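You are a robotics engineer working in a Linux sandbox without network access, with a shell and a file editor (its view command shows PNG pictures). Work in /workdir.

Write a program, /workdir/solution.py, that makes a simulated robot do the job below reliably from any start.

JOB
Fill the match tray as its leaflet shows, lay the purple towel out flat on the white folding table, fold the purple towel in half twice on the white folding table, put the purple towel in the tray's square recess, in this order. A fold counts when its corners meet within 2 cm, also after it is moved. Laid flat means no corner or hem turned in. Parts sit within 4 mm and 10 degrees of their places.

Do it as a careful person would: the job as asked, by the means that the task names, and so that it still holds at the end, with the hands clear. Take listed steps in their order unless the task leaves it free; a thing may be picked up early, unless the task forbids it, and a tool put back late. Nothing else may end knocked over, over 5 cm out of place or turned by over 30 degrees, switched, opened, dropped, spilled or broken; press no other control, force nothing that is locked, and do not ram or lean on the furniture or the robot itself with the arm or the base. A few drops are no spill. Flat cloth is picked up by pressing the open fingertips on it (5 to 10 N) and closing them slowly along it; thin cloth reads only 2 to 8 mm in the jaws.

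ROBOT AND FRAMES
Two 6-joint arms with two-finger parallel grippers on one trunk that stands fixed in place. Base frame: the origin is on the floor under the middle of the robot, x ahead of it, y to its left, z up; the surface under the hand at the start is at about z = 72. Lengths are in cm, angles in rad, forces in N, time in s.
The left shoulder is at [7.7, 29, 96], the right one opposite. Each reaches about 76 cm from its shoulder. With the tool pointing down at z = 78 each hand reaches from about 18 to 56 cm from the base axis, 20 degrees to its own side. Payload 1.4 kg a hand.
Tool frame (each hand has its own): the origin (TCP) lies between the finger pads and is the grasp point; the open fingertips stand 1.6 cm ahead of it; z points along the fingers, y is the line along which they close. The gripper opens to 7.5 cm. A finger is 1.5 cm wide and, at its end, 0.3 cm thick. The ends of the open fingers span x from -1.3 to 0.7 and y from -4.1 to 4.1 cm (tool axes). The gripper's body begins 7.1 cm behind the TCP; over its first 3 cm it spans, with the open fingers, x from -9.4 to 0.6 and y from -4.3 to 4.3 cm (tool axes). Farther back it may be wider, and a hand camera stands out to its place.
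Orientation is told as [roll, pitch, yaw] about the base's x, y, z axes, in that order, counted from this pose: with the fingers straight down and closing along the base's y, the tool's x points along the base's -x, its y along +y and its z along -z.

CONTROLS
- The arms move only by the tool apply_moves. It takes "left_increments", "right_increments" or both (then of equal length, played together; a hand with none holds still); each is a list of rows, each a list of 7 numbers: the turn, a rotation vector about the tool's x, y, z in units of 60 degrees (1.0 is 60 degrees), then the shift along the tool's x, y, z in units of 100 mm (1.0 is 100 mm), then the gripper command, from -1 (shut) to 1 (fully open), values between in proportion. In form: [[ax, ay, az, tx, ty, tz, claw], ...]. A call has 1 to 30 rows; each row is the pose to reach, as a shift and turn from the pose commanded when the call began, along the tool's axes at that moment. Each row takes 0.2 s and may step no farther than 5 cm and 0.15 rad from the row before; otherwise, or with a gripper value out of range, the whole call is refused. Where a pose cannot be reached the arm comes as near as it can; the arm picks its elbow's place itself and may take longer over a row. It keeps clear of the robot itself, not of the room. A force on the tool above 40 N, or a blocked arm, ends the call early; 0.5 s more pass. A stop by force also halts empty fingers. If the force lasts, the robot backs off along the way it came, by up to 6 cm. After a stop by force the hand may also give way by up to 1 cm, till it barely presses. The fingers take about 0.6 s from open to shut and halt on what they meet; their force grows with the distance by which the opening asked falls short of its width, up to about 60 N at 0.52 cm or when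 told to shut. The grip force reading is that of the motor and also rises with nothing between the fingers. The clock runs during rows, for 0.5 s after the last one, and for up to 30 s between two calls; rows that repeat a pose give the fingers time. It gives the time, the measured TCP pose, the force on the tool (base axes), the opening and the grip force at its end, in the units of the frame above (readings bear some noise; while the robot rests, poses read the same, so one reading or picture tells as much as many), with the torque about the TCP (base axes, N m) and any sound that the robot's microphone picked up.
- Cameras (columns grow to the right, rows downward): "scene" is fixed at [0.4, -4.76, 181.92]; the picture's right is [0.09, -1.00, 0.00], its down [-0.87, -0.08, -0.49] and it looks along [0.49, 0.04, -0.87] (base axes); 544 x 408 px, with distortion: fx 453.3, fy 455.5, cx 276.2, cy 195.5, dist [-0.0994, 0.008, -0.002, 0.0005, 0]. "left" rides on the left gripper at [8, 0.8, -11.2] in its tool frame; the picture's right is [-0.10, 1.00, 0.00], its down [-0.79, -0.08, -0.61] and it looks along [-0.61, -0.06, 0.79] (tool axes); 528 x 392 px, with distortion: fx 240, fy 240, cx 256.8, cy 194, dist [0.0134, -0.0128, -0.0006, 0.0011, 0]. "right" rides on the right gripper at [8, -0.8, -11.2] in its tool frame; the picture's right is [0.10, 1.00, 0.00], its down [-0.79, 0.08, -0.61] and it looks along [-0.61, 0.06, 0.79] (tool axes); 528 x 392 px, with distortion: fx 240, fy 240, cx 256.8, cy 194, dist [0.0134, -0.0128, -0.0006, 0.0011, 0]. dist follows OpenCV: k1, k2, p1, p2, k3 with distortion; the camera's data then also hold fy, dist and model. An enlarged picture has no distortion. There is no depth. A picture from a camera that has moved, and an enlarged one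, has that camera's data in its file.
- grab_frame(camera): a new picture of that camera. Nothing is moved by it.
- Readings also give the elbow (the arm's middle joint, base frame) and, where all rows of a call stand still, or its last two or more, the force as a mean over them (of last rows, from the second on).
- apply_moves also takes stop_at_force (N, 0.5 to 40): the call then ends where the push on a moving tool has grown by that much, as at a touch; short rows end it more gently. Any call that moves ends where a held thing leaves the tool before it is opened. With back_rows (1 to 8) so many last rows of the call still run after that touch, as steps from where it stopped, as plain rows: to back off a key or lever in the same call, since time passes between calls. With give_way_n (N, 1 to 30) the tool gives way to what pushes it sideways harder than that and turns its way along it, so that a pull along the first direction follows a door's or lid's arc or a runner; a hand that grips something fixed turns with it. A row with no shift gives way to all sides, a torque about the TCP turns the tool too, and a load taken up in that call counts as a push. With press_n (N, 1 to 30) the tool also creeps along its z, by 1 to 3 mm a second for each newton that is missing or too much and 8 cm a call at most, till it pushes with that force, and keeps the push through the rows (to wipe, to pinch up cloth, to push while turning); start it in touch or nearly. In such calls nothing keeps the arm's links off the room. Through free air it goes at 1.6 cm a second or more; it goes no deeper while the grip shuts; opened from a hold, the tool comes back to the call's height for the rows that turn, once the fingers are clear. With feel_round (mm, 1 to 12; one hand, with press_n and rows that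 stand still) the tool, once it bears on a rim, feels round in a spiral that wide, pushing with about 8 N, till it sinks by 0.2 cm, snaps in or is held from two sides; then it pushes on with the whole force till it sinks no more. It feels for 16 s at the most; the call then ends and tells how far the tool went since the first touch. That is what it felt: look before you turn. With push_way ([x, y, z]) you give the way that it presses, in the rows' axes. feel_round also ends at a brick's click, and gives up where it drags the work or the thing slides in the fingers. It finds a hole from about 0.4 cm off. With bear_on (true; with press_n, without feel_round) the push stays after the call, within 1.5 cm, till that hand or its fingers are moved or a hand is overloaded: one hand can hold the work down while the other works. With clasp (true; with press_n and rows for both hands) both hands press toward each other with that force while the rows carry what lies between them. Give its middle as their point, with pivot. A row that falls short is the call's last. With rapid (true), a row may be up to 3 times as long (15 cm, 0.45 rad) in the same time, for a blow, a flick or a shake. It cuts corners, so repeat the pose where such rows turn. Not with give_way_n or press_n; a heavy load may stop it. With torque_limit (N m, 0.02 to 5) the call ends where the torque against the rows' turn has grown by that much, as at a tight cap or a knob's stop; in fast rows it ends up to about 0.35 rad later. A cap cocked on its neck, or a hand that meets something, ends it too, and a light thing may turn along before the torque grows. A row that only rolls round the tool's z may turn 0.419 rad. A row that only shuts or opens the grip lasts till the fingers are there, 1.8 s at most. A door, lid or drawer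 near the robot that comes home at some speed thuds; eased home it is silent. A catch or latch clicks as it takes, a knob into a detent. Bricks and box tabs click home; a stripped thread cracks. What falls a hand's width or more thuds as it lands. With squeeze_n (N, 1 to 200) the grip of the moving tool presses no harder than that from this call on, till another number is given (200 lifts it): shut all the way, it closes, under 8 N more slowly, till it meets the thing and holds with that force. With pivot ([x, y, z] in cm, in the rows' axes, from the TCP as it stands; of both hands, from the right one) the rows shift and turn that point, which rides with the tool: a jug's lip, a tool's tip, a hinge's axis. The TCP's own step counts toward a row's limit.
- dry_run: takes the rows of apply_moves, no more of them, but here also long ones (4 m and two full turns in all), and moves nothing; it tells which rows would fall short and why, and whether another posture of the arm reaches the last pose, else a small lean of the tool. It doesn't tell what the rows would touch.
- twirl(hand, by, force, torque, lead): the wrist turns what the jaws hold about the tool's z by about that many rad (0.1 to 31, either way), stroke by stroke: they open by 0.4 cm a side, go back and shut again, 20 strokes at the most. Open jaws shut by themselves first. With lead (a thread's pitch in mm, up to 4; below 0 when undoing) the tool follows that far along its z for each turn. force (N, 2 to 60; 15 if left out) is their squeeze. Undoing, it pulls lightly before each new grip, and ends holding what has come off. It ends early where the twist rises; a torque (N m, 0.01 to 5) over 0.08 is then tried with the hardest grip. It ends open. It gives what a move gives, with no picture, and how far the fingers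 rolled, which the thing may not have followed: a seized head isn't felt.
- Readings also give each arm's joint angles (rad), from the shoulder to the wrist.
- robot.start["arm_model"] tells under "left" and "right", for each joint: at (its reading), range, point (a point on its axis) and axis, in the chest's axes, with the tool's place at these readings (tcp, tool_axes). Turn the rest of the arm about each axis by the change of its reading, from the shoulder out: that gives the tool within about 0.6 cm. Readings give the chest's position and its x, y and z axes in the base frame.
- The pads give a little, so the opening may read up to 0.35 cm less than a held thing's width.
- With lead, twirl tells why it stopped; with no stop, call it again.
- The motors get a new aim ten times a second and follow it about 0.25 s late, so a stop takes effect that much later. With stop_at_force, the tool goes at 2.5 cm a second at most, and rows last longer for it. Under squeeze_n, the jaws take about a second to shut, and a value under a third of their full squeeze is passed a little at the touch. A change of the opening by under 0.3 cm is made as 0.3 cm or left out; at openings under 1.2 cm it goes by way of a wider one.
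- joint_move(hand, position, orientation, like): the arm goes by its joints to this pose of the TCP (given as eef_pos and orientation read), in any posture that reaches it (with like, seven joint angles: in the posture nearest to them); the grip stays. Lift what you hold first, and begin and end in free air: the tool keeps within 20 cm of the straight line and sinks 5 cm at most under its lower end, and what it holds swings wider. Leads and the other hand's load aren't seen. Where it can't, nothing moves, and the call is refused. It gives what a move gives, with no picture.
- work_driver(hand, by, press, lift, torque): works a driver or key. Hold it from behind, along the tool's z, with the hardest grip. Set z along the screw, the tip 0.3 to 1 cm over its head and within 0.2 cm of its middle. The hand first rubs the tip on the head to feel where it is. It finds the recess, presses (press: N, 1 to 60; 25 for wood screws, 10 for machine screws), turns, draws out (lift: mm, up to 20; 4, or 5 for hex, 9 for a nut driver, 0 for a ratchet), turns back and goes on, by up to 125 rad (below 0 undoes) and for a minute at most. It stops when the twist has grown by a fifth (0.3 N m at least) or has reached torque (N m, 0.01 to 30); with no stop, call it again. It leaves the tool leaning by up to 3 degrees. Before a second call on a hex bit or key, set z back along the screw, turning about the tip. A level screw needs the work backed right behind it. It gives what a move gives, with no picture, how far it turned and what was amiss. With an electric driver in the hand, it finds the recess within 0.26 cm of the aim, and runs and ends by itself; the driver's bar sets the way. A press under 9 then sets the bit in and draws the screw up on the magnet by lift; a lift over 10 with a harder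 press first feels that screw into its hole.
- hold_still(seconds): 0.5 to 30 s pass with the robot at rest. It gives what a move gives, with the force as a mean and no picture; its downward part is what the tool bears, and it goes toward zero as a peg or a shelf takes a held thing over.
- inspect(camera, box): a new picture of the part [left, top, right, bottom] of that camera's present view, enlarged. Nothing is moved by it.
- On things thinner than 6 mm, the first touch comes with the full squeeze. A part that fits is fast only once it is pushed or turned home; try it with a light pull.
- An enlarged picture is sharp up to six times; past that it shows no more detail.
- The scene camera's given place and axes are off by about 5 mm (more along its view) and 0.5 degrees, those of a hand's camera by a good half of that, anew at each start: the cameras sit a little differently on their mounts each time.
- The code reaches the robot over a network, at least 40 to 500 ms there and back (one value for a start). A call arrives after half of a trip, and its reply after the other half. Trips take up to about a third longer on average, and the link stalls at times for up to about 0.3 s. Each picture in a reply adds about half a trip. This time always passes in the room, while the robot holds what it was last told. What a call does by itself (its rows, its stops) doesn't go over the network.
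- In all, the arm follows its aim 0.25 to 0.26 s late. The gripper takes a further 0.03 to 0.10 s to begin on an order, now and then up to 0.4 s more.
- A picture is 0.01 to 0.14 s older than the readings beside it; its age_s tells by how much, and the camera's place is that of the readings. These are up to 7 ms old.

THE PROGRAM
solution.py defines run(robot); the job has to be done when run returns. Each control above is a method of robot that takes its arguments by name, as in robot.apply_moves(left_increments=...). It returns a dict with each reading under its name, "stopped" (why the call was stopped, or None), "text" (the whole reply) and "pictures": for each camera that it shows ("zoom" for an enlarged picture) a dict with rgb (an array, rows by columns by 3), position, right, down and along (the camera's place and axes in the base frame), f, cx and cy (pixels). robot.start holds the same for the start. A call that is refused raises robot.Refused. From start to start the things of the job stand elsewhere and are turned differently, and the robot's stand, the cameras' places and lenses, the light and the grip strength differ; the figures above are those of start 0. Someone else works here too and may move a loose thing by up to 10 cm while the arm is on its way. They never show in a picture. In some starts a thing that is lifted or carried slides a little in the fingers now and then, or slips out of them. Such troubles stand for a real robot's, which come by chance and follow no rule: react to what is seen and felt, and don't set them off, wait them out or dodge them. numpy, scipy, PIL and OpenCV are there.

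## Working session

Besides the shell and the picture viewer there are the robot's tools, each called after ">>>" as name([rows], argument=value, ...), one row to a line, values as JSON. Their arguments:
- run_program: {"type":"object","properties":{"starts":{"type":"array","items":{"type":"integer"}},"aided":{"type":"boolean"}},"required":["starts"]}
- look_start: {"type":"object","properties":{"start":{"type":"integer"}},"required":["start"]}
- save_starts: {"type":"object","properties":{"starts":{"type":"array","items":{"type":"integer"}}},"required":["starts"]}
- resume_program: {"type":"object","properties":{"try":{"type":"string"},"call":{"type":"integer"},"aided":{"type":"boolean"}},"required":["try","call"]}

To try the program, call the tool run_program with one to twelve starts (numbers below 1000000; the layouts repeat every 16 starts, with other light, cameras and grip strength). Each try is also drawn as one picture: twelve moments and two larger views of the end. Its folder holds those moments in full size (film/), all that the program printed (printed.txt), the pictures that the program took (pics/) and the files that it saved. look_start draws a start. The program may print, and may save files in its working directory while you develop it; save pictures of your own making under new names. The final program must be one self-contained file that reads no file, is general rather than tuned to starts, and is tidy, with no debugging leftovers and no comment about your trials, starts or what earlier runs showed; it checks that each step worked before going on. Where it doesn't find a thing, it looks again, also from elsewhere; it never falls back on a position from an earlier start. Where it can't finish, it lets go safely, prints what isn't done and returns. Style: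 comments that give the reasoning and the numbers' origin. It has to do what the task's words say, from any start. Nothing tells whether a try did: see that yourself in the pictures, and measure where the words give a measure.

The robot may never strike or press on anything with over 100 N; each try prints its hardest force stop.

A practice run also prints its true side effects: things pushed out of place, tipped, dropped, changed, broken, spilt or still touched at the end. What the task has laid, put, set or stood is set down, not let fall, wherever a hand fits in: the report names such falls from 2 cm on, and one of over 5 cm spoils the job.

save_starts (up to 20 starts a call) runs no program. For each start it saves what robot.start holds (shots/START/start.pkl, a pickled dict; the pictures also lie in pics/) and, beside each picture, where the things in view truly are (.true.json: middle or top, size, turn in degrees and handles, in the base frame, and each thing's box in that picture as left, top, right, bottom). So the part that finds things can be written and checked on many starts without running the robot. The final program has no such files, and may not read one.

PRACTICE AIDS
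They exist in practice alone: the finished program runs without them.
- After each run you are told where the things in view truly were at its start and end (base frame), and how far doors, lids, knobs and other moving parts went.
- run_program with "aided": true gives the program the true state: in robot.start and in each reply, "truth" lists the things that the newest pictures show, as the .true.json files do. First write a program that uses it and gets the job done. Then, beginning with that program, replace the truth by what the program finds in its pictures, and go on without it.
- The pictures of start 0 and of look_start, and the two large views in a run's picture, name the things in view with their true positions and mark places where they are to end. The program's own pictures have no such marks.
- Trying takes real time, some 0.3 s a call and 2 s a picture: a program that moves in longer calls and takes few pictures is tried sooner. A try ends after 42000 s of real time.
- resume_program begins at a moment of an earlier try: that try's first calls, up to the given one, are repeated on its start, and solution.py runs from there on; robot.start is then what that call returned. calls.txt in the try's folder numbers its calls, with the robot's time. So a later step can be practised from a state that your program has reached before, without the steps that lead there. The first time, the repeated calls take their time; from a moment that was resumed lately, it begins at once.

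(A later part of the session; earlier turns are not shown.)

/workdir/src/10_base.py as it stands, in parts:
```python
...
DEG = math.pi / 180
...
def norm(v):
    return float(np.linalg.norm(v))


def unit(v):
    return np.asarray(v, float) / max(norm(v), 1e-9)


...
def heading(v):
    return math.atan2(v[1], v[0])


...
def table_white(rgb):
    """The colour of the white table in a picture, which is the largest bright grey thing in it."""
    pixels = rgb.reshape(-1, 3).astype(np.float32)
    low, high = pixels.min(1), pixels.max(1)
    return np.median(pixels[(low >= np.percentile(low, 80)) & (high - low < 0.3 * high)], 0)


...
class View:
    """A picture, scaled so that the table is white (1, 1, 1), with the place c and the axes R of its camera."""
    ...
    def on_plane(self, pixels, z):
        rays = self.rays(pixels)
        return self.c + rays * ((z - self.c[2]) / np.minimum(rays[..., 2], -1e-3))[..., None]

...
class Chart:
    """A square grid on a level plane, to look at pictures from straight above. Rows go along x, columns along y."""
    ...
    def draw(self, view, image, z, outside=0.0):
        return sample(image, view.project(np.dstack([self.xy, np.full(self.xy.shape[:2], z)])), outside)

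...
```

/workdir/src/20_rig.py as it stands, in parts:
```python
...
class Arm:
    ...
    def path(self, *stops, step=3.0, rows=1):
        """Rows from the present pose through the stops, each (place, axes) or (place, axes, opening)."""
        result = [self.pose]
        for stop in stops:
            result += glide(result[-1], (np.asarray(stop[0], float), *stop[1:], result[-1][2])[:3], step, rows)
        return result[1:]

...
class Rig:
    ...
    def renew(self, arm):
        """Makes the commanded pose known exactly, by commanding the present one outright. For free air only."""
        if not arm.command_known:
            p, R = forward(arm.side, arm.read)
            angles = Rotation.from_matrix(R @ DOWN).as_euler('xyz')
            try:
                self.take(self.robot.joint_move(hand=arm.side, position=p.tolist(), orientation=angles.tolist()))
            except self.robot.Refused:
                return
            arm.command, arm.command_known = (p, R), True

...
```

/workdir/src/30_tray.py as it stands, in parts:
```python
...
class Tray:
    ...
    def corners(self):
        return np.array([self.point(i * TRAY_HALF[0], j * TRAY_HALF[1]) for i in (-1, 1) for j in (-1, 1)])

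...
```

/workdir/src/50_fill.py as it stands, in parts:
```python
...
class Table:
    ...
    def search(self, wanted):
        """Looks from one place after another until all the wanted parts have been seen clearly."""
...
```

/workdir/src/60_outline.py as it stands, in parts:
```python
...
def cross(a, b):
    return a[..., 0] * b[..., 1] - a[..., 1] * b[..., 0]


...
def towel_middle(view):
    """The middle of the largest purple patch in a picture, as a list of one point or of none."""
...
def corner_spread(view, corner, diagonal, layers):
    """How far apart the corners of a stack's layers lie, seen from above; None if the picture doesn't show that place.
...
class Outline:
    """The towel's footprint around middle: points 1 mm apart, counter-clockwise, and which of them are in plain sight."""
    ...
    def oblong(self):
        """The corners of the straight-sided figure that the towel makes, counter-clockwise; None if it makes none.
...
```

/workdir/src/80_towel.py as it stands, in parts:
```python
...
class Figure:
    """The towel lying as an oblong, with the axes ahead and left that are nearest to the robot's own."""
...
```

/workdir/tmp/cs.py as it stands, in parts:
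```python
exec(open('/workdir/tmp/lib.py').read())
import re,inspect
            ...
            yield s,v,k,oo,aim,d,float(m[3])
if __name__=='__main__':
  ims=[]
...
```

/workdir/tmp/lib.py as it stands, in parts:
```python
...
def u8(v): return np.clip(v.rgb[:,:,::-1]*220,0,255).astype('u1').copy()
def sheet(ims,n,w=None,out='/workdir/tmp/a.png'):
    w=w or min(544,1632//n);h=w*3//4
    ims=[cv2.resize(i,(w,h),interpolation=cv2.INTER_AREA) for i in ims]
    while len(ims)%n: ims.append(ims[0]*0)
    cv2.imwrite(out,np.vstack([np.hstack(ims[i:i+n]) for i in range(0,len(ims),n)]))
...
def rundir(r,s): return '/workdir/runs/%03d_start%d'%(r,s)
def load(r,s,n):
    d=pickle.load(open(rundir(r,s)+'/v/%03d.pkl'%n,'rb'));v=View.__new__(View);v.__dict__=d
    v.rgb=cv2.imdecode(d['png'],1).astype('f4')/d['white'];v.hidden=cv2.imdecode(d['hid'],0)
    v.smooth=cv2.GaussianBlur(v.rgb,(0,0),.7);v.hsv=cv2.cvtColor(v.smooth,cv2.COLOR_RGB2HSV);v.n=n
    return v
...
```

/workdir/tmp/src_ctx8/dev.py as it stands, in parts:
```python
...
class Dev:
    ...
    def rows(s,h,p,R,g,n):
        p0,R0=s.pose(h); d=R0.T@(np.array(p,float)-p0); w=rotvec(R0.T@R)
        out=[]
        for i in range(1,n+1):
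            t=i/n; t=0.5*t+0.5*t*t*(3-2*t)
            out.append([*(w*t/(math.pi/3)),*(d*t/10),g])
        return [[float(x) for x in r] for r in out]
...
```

```bash
cd /workdir && cat > tmp/cl.py <<'E'
# helpers for clean runs: pictures with their cameras
exec(open('/workdir/tmp/lib.py').read())
import os,re
def pics(r,s):
    d=rundir(r,s);T={int(l.split()[0]):float(l.split()[1]) for l in open(d+'/calls.txt') if l.strip() and l.split()[0].isdigit()};out=[]
    for f in sorted(glob.glob(d+'/pics/*.json'),key=lambda f:int(os.path.basename(f).split('_')[0])):
        if 'true' in f: continue
        n=int(os.path.basename(f).split('_')[0]);j=json.load(open(f));j.update(n=n,t=T.get(n,0),file=f[:-5]+'.png',scene=j['position'][2]>150);out.append(j)
    return out
def view(j,white=None):
    rgb=cv2.imread(j['file'])[:,:,::-1];v=View({**j,'rgb':rgb},table_white(rgb) if white is None else white);v.n,v.t=j['n'],j['t'];return v
def topdown(v,mid,half,px=220,z=72.5):
    ch=Chart(np.array(mid[:2])-half,np.array(mid[:2])+half,2*half/px);im=ch.draw(v,np.ascontiguousarray(v.rgb),z)
    im=np.clip(im[::-1,::-1,::-1],0,1)**.7*235;return cv2.resize(im.astype('u1'),(px,px))
def label(im,t,s=.45):
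    cv2.putText(im,t,(2,13),0,s,(0,0,0),3);cv2.putText(im,t,(2,13),0,s,(0,255,255),1);return im
def grid(rows,out='/workdir/tmp/a.png',n=10):
    L=[]
    for ims in rows:
        ims=list(ims)
        while len(ims)%n: ims.append(ims[0]*0)
        L+=[np.hstack(ims[i:i+n]) for i in range(0,len(ims),n)]
    cv2.imwrite(out,np.vstack(L))
def rounds(r,s):
    P=pics(r,s);w=table_white(cv2.imread(rundir(r,s)+'/pics/000_scene.png')[:,:,::-1]);out=[]
    for a,b in zip(P,P[1:]):
        if a['scene'] and b['scene'] and b['n']==a['n']+1 and a['f']<500 and a['t']>200:
            m=towel_middle(view(a,w))
            if m: out.append((view(b,w),m[0]))
    return out
if __name__=='__main__':
    r=int(sys.argv[1]);rows=[]
    for s in map(int,sys.argv[2:]):
        rows.append([label(topdown(v,m,21,160),f'{s} {v.n} {v.t:.0f}s',.4) for v,m in rounds(r,s)])
    grid(rows,n=12)
E
python tmp/cl.py 45 144 149 148 152
```

```text
(no output)
```

View /workdir/tmp/a.png

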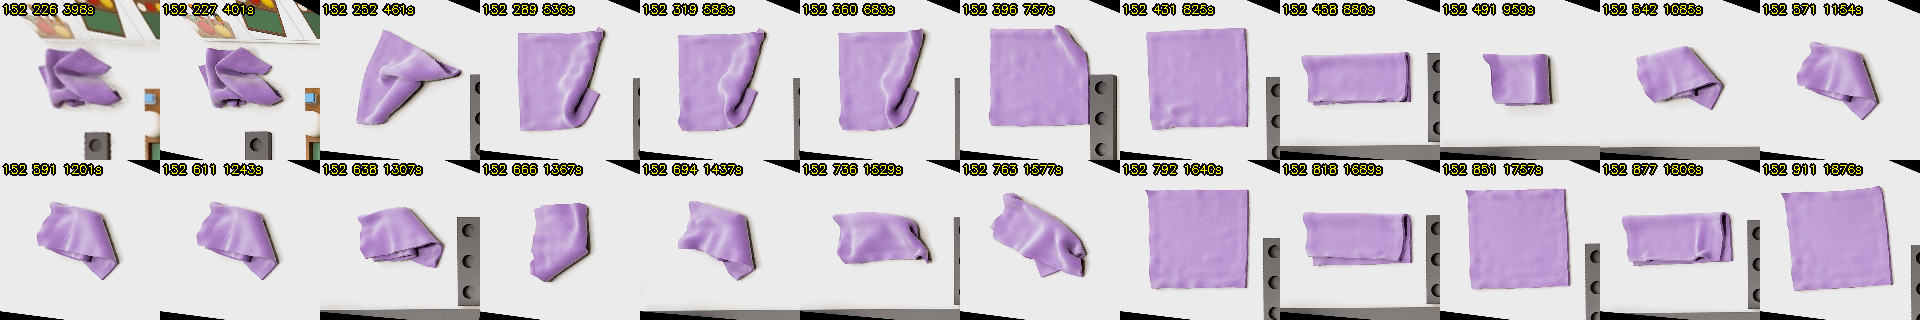

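```bash
cd /workdir && sed -i "s/a\['f'\]<500/'zoom' not in a['file']/" tmp/cl.py && python - <<'E'
import os
exec(open('/workdir/tmp/cl.py').read().split("if __name__")[0])
for s in 144,149,152:
    P=pics(45,s);print(s,[(p['n'],os.path.basename(p['file'])[4:-4][0]+('S' if p['scene'] else ''),round(p['position'][2])) for p in P[60:72]])
E
```

```text
144 [(241, 'z', 85), (253, 'sS', 200), (254, 'zS', 200), (258, 'z', 110), (264, 'z', 103), (269, 'z', 87), (270, 'z', 87), (289, 'sS', 200), (290, 'zS', 200), (294, 'z', 110), (299, 'z', 103), (306, 'z', 93)]
149 [(252, 'z', 145), (255, 'z', 108), (261, 'z', 104), (263, 'z', 87), (275, 's', 145), (276, 'z', 145), (280, 'z', 110), (285, 'z', 108), (292, 'z', 88), (293, 'z', 86), (312, 's', 145), (313, 'z', 145)]
152 [(238, 'z', 87), (251, 'sS', 151), (252, 'zS', 151), (256, 'z', 110), (262, 'z', 108), (268, 'z', 88), (269, 'z', 86), (288, 'sS', 151), (289, 'zS', 151), (294, 'z', 91), (295, 'z', 89), (303, 'z', 89)]
```

```bash
cd /workdir && sed -i "s/j\['position'\]\[2\]>150/j['position'][2]>125/" tmp/cl.py && python tmp/cl.py 45 144 149 148 154
```

```text
(no output)
```

View /workdir/tmp/a.png

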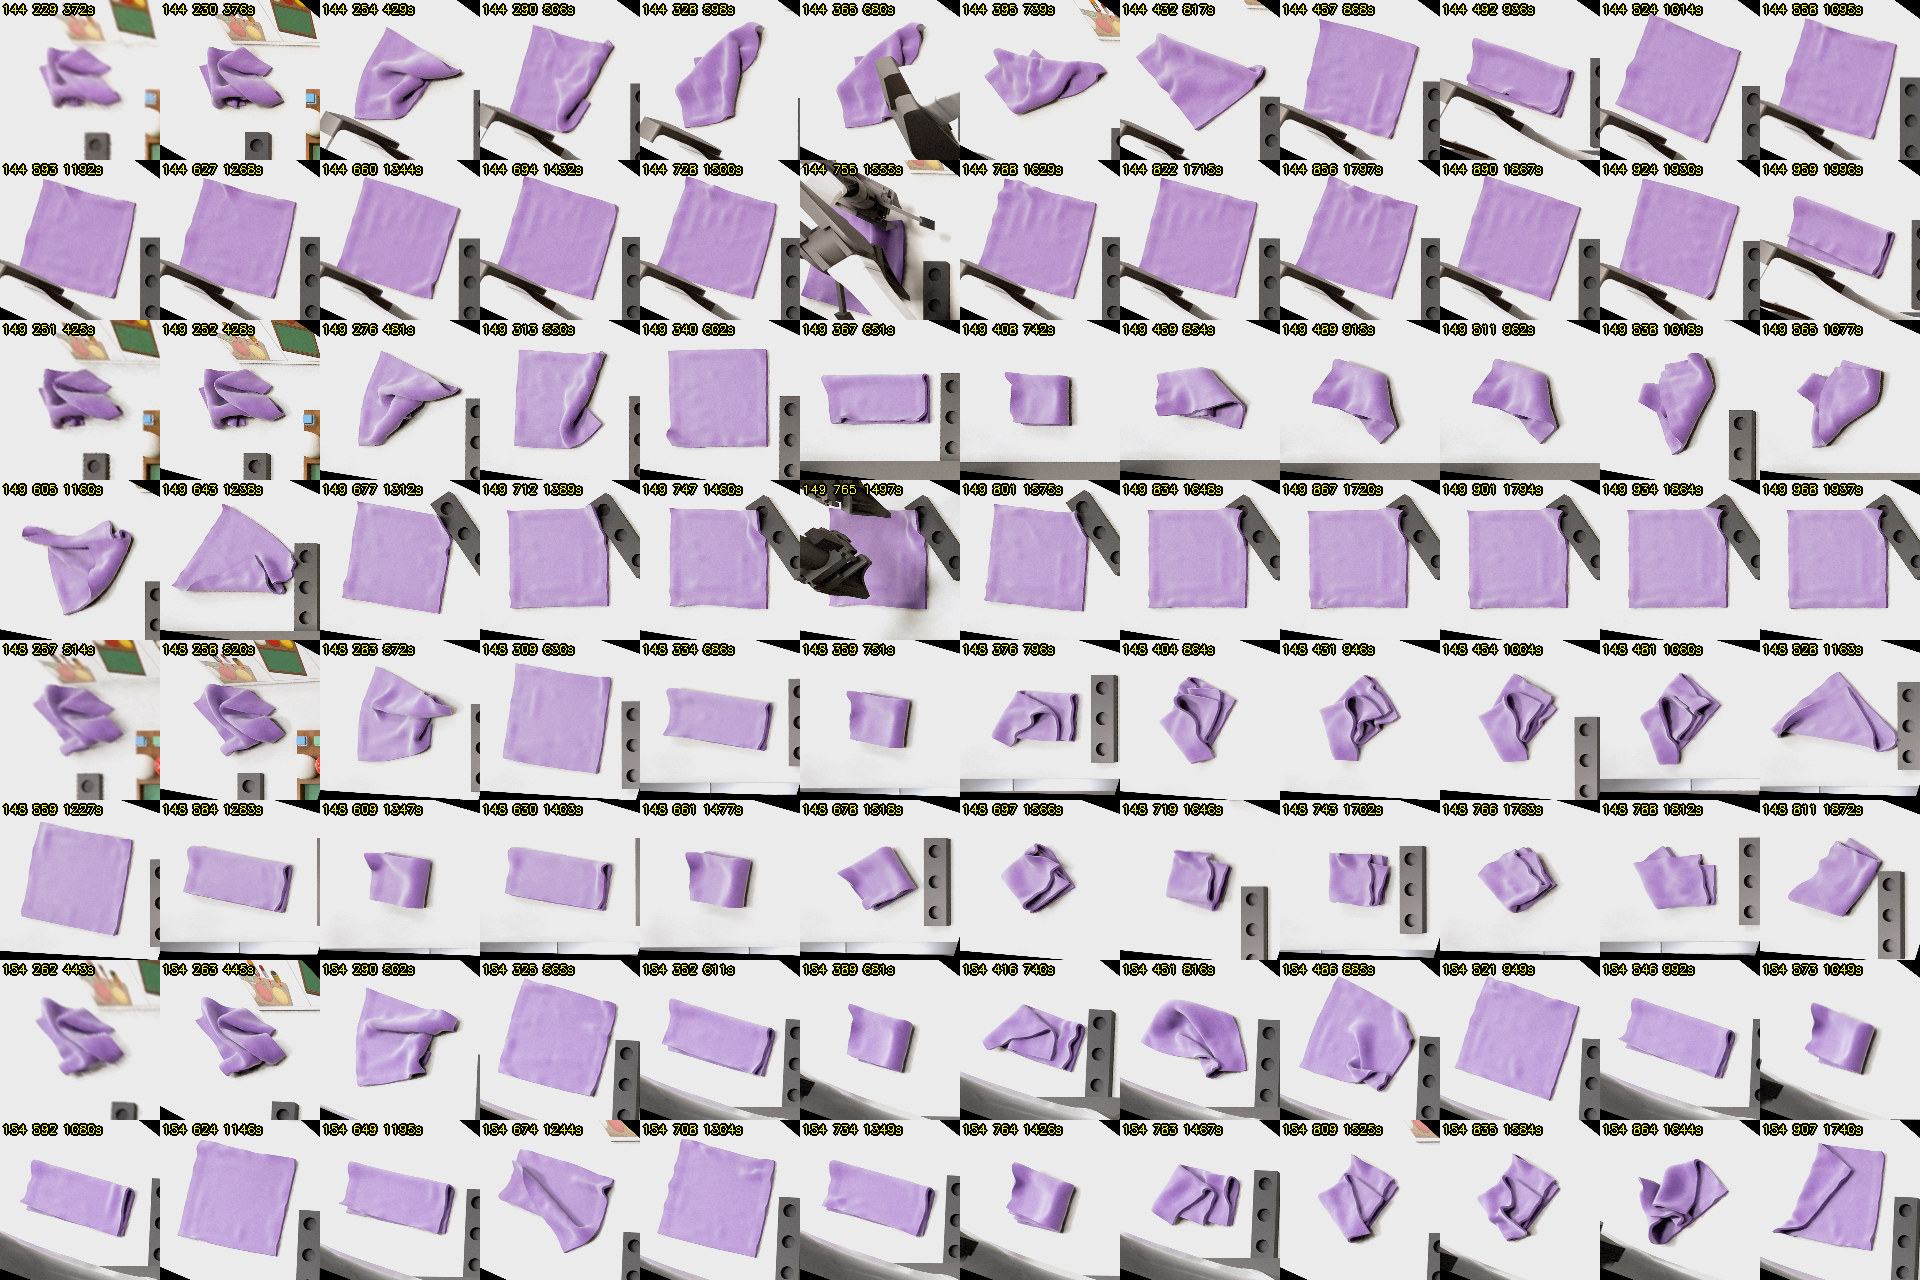

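```bash
cd /workdir && cat > tmp/cq.py <<'E'
exec(open('/workdir/tmp/cl.py').read().split("if __name__")[0])
r=int(sys.argv[1]);ims=[]
for s in map(int,sys.argv[2:]):
    P=pics(r,s);vals=[l.split()[-2] for l in open(rundir(r,s)+'/printed.txt') if l.startswith('4 corners')];print(s,vals)
    for v,m in rounds(r,s):
        o=Outline([v],m,28,4);c=o.oblong()
        if c is None or o.area>240: continue
        f=Figure(c);k=f.corners[-1,1];nxt=[p for p in P if v.n<p['n'] and p['t']<v.t+14 and 'zoom' in p['file']]
        nxt=[p for p in nxt if abs(view(p).on_plane(np.array(view(p).size)/2,73)-k)[:2].max()<3][:2]
        if not nxt: continue
        w=view(nxt[-1]);d=unit(f.left-f.ahead);x=corner_spread(w,k,d,4)
        im=topdown(w,k-2*d,5.5,240,73.2);ims.append(label(im,f"{s} {w.n} {'S' if nxt[-1]['scene'] else 'H'} {x and round(x,1)} a{math.degrees(math.acos(unit(w.c-k)[2])):.0f}",.55))
grid([ims],n=8)
E
python tmp/cq.py 45 145 147 148 149 150 151 152 153 154 155
```

```text
145 ['1.3', '1.3']
147 ['1.7', '2.0', '2.2', '2.8']
148 ['2.0', '2.0']
149 ['1.7', '2.2']
150 ['1.2', '2.5', '3.4', '3.4', '1.1', '2.2', '3.4', '2.0']
151 ['2.5', '1.3', '1.5']
152 ['1.8', '2.0']
153 ['2.3', '2.4', '2.4', '2.5', '2.2', '1.8', '1.6']
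154 ['2.0', '2.8', '2.5']
155 ['1.3', '1.7']
```

View /workdir/tmp/a.png

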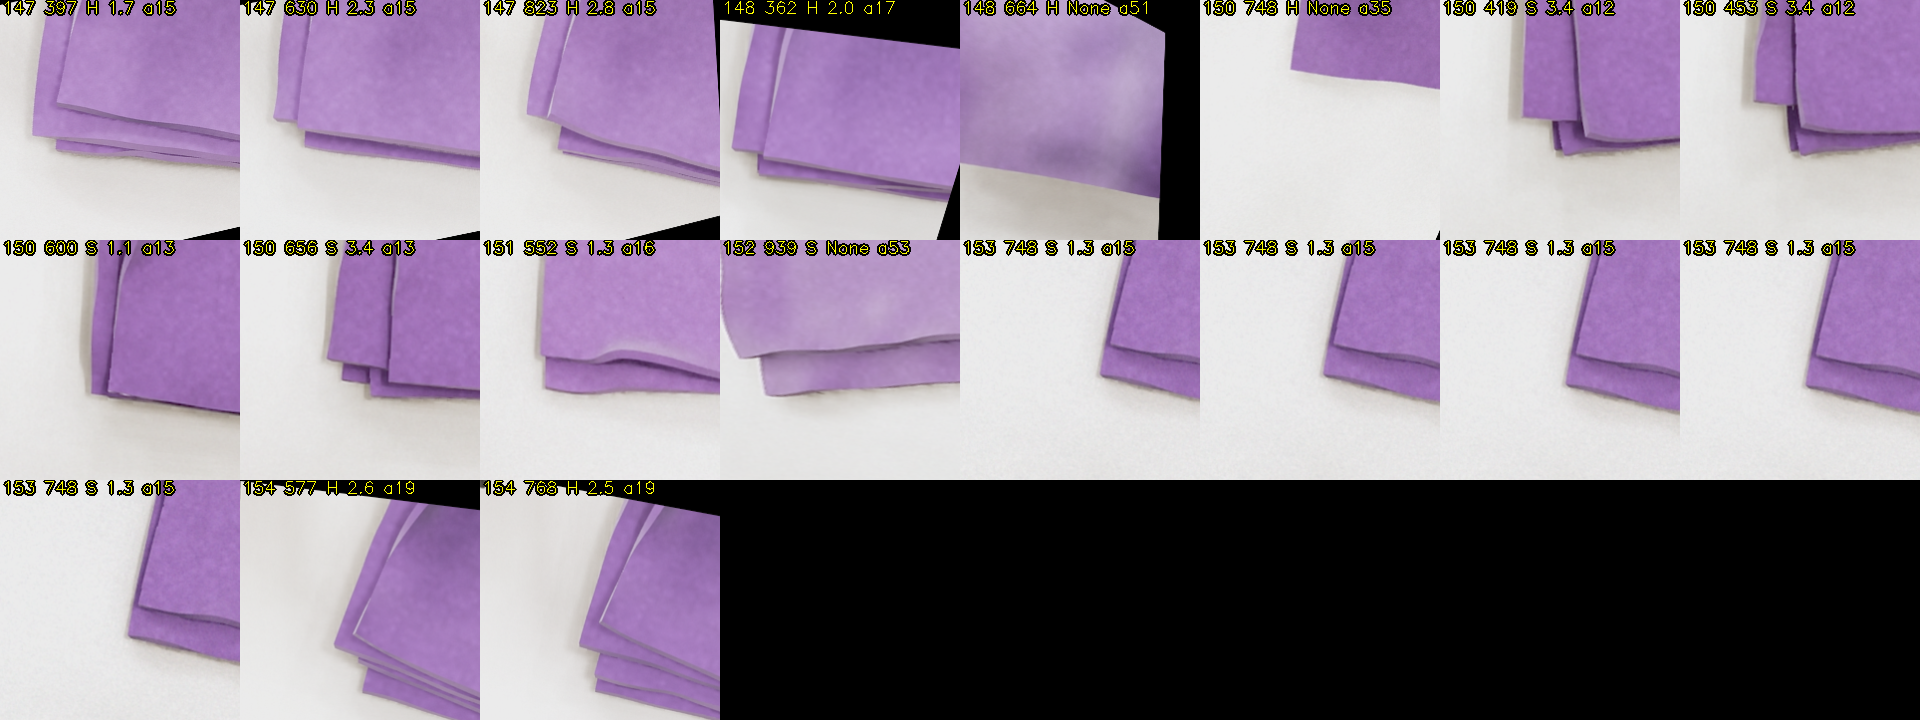

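```bash
cd /workdir && cat > tmp/cq2.py <<'E'
exec(open('/workdir/tmp/cl.py').read().split("if __name__")[0])
r=int(sys.argv[1]);rows=[]
for s,k in eval(sys.argv[2]):
    P=pics(r,s);R=rounds(r,s);Q=[]
    for i,(v,m) in enumerate(R):
        o=Outline([v],m,28,4);c=o.oblong()
        if c is not None and o.area<240: Q.append(i)
    i=Q[k];a,b=R[i-1][0].n,R[i][0].n
    L=[p for p in P if a<=p['n'] and not(p['scene'] and 'zoom' not in p['file'])];j=[p['n'] for p in L].index(b)
    L=L[max(0,j-5):j+3]
    rows.append([label(cv2.resize(cv2.imread(p['file']),(240,180)),f"{s} {p['n']} {'S' if p['scene'] else 'H'} z{p['position'][2]:.0f}",.5) for p in L])
grid(rows,n=8)
E
python tmp/cq2.py 45 "[(154,0),(154,1),(147,2),(153,0),(153,2),(151,0),(148,0)]"
```

```text
(no output)
```

View /workdir/tmp/a.png

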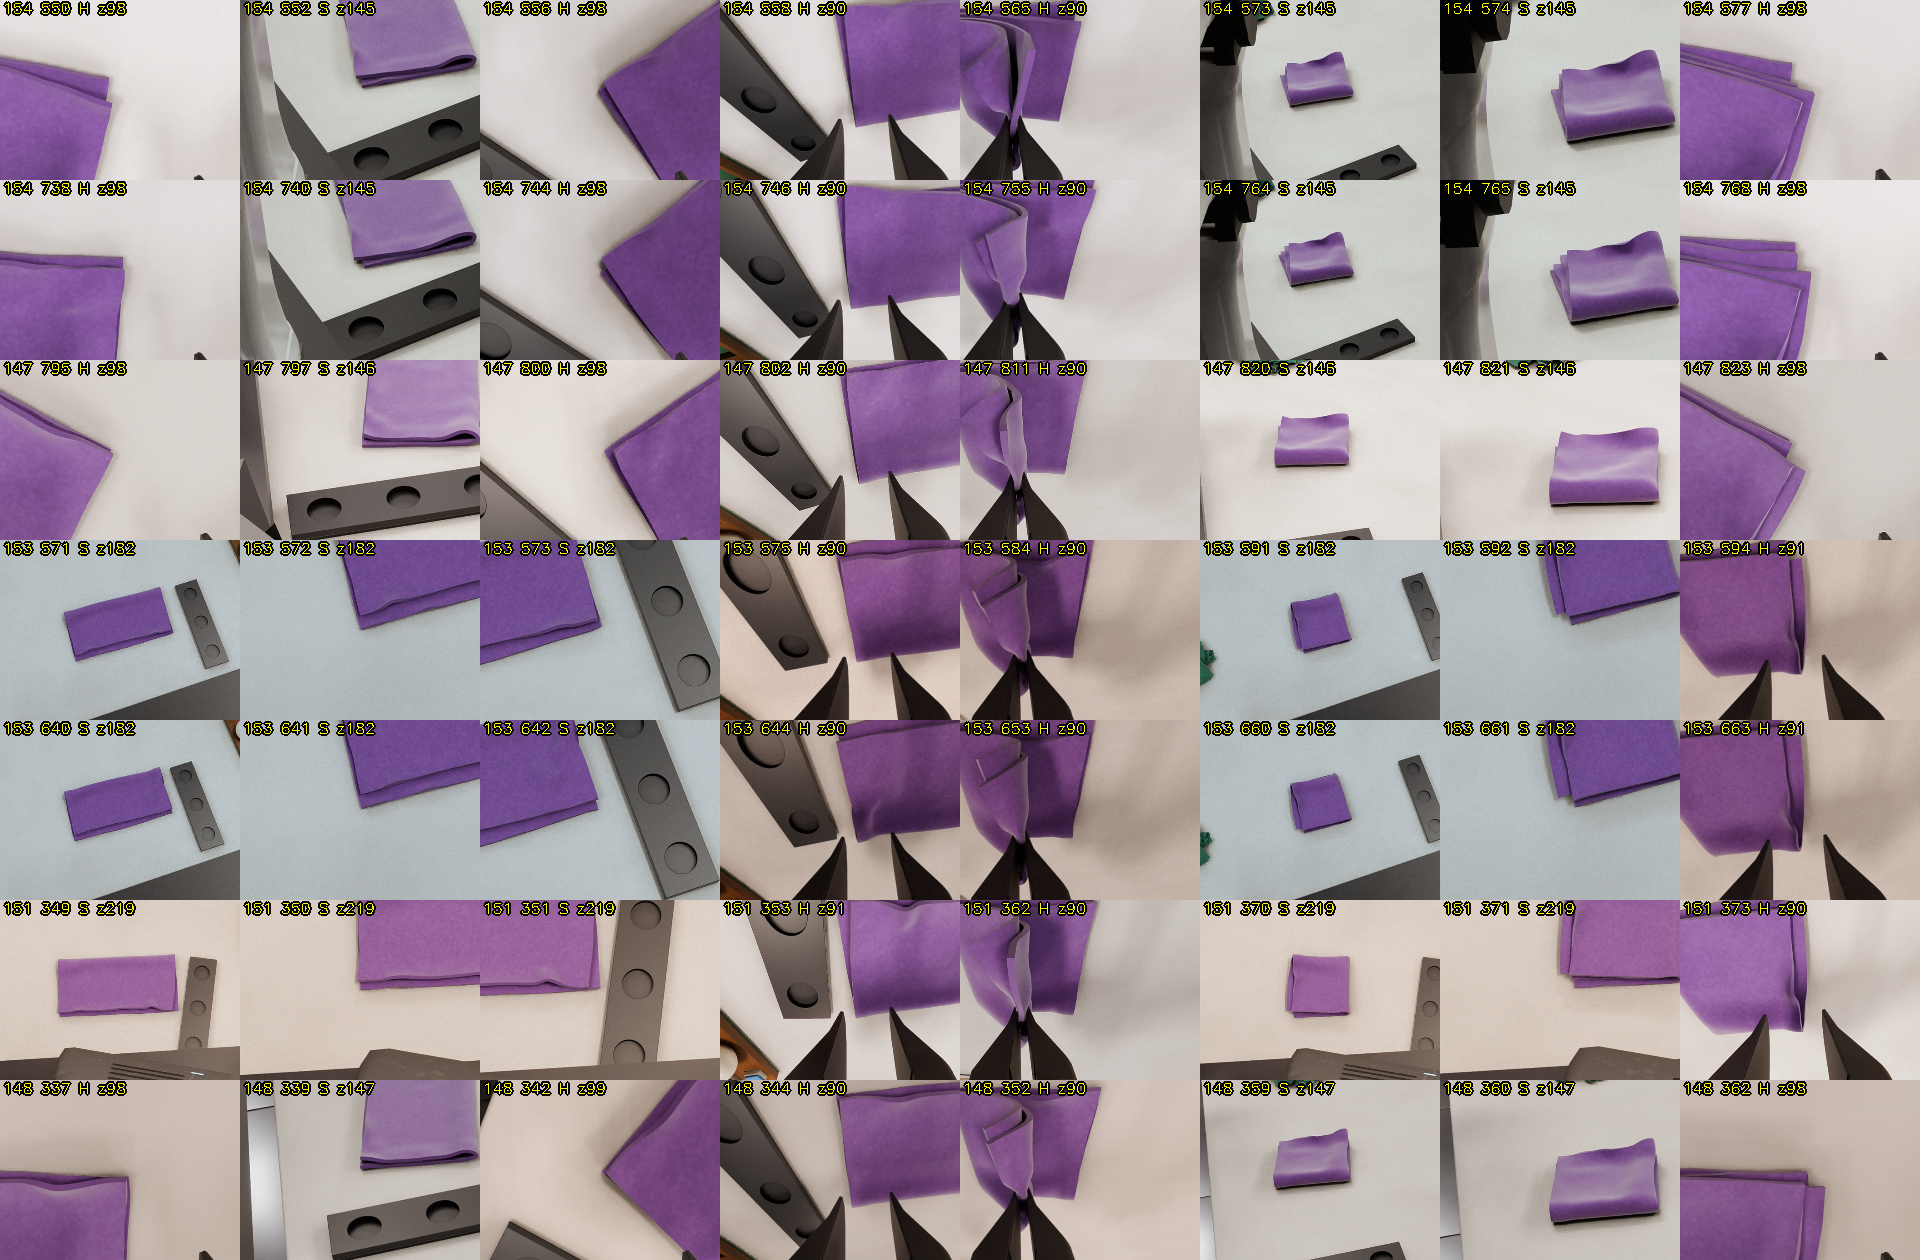

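```bash
cd /workdir && cat > tmp/f3.py <<'E'
# every second fold in the logged runs: camera corrections along the rim, and the true outcome
import sys,re,glob,numpy as np
np.set_printoptions(precision=1,suppress=True,linewidth=200,floatmode='fixed',sign=' ')
V=lambda s:np.array([float(x) for x in s.split()])
for d in sorted(glob.glob('/workdir/runs/04[0-9]_start*/dev.txt')):
    L=open(d).read().split('\n');n=0;pend=False;F=[];o1=None
    for l in L:
        m=re.search(r'found_by (\w+) \[([^\]]*)\] \[([^\]]*)\]',l)
        if m: F.append(V(m[3]))
        if '] fold True' in l: pend=True;n+=1;G=F[-4:]
        if '] unfold True' in l: n-=1
        if 'TRUE open' in l:
            o=np.array(eval(re.search(r'(\[\[.*\]\])',l)[1]));op=float(l.split('open')[1].split()[0])
            if op>0.93:
                e=[o[1]-o[0],o[2]-o[1]];a=max([k*x for x in e for k in(1,-1)],key=lambda x:x[0]);a=a/np.linalg.norm(a);lf=np.cross([0,0,1],a);A=np.array([a,lf])
                idx={(i,j):int((o@(i*a+j*lf)).argmax()) for i in(1,-1) for j in(1,-1)};order=[idx[-1,-1],idx[1,-1],idx[1,1],idx[-1,1]];n=0
            elif pend:
                p=o[order]@A.T
                if n==1: R,Lf=p[1]-p[0],p[2]-p[3];p1=p
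                elif n==2: print(d.split('/')[-2],'yaw %3.0f'%np.degrees(np.arctan2(a[1],a[0])),'R',R,'L',Lf,'corr',A@G[-2],A@G[-1],'| D-A',p[0]-p[3],'C-D',p[1]-p[0],'B-A',p[2]-p[3],'Amoved',p[3]-p1[3])
            pend=False
E
python tmp/f3.py; sed -n '/^def bare_table/,/^def /p' src/50_fill.py src/40_parts.py src/30_tray.py | head -40; sed -n '/def views_of/,/^    def [a-u]/p;/def lookout/,/^    def /p' src/50_fill.py
```

```text
043_start129 yaw  -2 R [-0.5  0.7] L [ 0.3 -0.3] corr [ 0.0  0.1] [ 0.5  0.2] | D-A [ 0.6  0.7] C-D [-0.3  1.0] B-A [ 0.2 -0.2] Amoved [ 0.1  0.0]
043_start131 yaw -13 R [-0.3  0.4] L [ 0.8  0.4] corr [-0.4  0.1] [-0.0 -0.2] | D-A [ 0.0  0.6] C-D [ 0.1  0.9] B-A [ 0.6  0.4] Amoved [ 0.0  0.0]
043_start132 yaw  -6 R [-0.5  0.9] L [ 0.6  0.5] corr [-0.1  0.1] [ 0.1 -0.2] | D-A [ 0.6  0.6] C-D [-0.4  0.9] B-A [ 0.7  0.5] Amoved [ 0.1  0.1]
043_start133 yaw  -1 R [ 1.3  1.0] L [ 0.7  0.2] corr [ 0.3  0.1] [ 0.0 -0.2] | D-A [ 0.2  0.1] C-D [ 1.4  1.1] B-A [ 0.7  0.2] Amoved [ 0.0 -0.1]
043_start135 yaw  -3 R [-0.5  0.9] L [ 0.3  0.2] corr [-0.1  0.1] [-0.2 -0.4] | D-A [ 0.5  0.3] C-D [-0.3  0.8] B-A [ 0.3  0.3] Amoved [-0.1 -0.2]
043_start136 yaw   1 R [-0.4  1.1] L [ 1.1  0.6] corr [ 0.2 -0.1] [ 0.2 -0.0] | D-A [ 0.3  0.6] C-D [-0.2  0.7] B-A [ 1.1  0.6] Amoved [ 0.1 -0.1]
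043_start137 yaw -15 R [-0.3  1.0] L [ 0.5 -0.2] corr [-0.2 -0.6] [ 0.0 -0.2] | D-A [ 1.3  1.5] C-D [ 0.1  0.4] B-A [ 0.4 -0.1] Amoved [ 0.1 -0.1]
043_start138 yaw -13 R [-0.1  1.0] L [ 0.7 -0.1] corr [ 0.0 -0.3] [ 0.0 -0.8] | D-A [ 1.6  0.1] C-D [-0.8  1.3] B-A [ 0.6 -0.1] Amoved [-0.0 -0.3]
043_start139 yaw  -5 R [-0.7  0.8] L [ 0.6 -0.3] corr [-0.0  0.0] [ 0.0 -0.4] | D-A [ 0.5  0.0] C-D [-0.7  0.3] B-A [ 0.7 -0.1] Amoved [-0.1 -0.2]
043_start139 yaw  -5 R [ 0.2  0.5] L [ 0.9 -0.3] corr [-0.0 -0.0] [ 0.0 -0.3] | D-A [ 0.1  0.3] C-D [ 0.5  1.1] B-A [ 1.0 -0.0] Amoved [ 0.0 -0.1]
043_start140 yaw   0 R [-0.3  0.4] L [ 0.0 -0.1] corr [-0.1 -0.1] [ 0.5 -0.1] | D-A [ 0.4 -0.4] C-D [ 0.0  1.3] B-A [ 0.1 -0.0] Amoved [ 0.0  0.2]
044_start12 yaw  -9 R [-0.7  1.3] L [ 0.3 -0.5] corr [ 0.1  0.2] [ 0.0 -0.3] | D-A [ 0.2 -0.9] C-D [-0.5  0.9] B-A [ 0.3 -0.1] Amoved [ 0.2  0.0]
044_start28 yaw  -8 R [-0.6  1.1] L [ 0.9  0.4] corr [-0.2  0.2] [ 0.0 -0.1] | D-A [ 0.2 -0.1] C-D [-0.4  0.7] B-A [ 0.9  0.4] Amoved [ 0.2  0.3]
044_start37 yaw  -9 R [-0.2  0.8] L [ 0.6  0.3] corr [-0.4  0.1] [-0.6 -0.7] | D-A [ 0.3 -0.8] C-D [ 0.3  1.5] B-A [ 0.7  0.3] Amoved [-0.1 -0.0]
044_start60 yaw  -7 R [-0.1  0.7] L [ 0.1 -0.1] corr [ 0.2  0.1] [ 0.2  0.2] | D-A [-0.0 -0.7] C-D [-0.1  1.2] B-A [ 0.1  0.1] Amoved [-0.1  0.4]
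def bare_table(*views, towel_too=False):
    """A chart of the table, and on it how far (cm) each place is from anything that is not plain, white table.

    With towel_too, the towel and its shadow count as table.
    """
    chart, bare = Chart((10, -70), (75, 80), 0.5), False
    for view in views:
        white = (view.hsv[..., 2] > 0.55) & (view.hsv[..., 1] < 0.2) & (view.hidden == 0)
        bare |= chart.draw(view, white.astype(np.float32), TABLE) > 0.6
        if towel_too:
            bare |= cv2.dilate(chart.draw(view, purple(view), TABLE), np.ones((7, 7), np.uint8)) > 0.5
    return chart, cv2.distanceTransform(np.pad(bare, 1).astype(np.uint8), cv2.DIST_L2, 5)[1:-1, 1:-1] * chart.cell


def fingertips(rig, arm):
    def lookout(arm, target, distance):
        """The pose, as upright as the arm allows, from which a hand's camera shows a place; or None."""
        poses = (vantage(arm, target, heading(target - SHOULDER[arm.side]) + turn * DEG, tilt * DEG, distance)
                 for turn in (0, 30, -30) for tilt in (0, 8, 15, 25, 35, -10))
        return next(((p, R) for p, R in poses if arm.slack(p, R) > 0.1 and p[0] > 22 and p[2] > 84
                     and (p + R @ arm.eye)[2] > 94), None)

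    def views_of(self, target, distance=34, margin=None):
    def views_of(self, target, distance=34, margin=None):
        """Yields a picture of a place from each hand that can get one, the nearer arm first."""
        for arm in sorted(self.rig.arms.values(), key=lambda arm: norm(target - SHOULDER[arm.side])):
            pose = self.lookout(arm, target, distance)
            if pose:
                self.rig.go(arm, *pose, OPEN)
                yield self.rig.look(arm, margin and [target], margin)

    def clearance(self, points, skip=None, ground=True):
```

```bash
cd /workdir && cat > tmp/r144.py <<'E'
exec(open('/workdir/tmp/cl.py').read().split("if __name__")[0])
P=pics(45,144);R=rounds(45,144);ims=[]
for (v,m),(w,_) in list(zip(R,R[1:]))[10:14]:
    for p in P:
        if v.n<=p['n']<w.n-1:
            u=view(p);t=''
            if p['position'][2]>100:
                o=Outline([u],m,28,1);c=o.oblong();f=c is not None and Figure(c);t='%.0f %s'%(o.area,f and np.round(f.depths+f.widths,1).tolist())
                print(p['n'],np.round(p['position']),t,f and (f.middle[:2],round(heading(f.ahead)/DEG)))
            ims.append(label(cv2.resize(cv2.imread(p['file']),(240,180)),f"{p['n']} z{p['position'][2]:.0f}",.5))
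grid([ims],n=8)
E
python tmp/r144.py
```

```text
524 [ -30. -121.  200.] 651 [25.5, 25.6, 25.5, 25.6] (array([49.78, 15.57]), -21)
528 [ 32.  21. 110.] 642 [25.4, 25.2, 25.2, 25.6] (array([47.28, 13.8 ]), -23)
533 [ 27.  -6. 103.] 804 [28.3, 26.1, 29.0, 30.2] (array([49.19, 19.41]), -25)
558 [ -30. -121.  200.] 638 [24.6, 26.0, 24.6, 26.1] (array([47.34, 15.09]), -16)
562 [ 30.  21. 110.] 626 False False
567 [ 29.  -3. 107.] 739 False False
593 [ -30. -121.  200.] 640 [24.7, 26.0, 24.7, 26.1] (array([47.43, 15.23]), -15)
597 [ 30.  21. 110.] 631 False False
602 [ 29.  -3. 108.] 746 False False
627 [ -30. -121.  200.] 640 [24.6, 26.2, 24.7, 26.1] (array([47.41, 15.23]), -15)
631 [ 30.  21. 110.] 630 False False
636 [ 29.  -3. 107.] 751 False False
```

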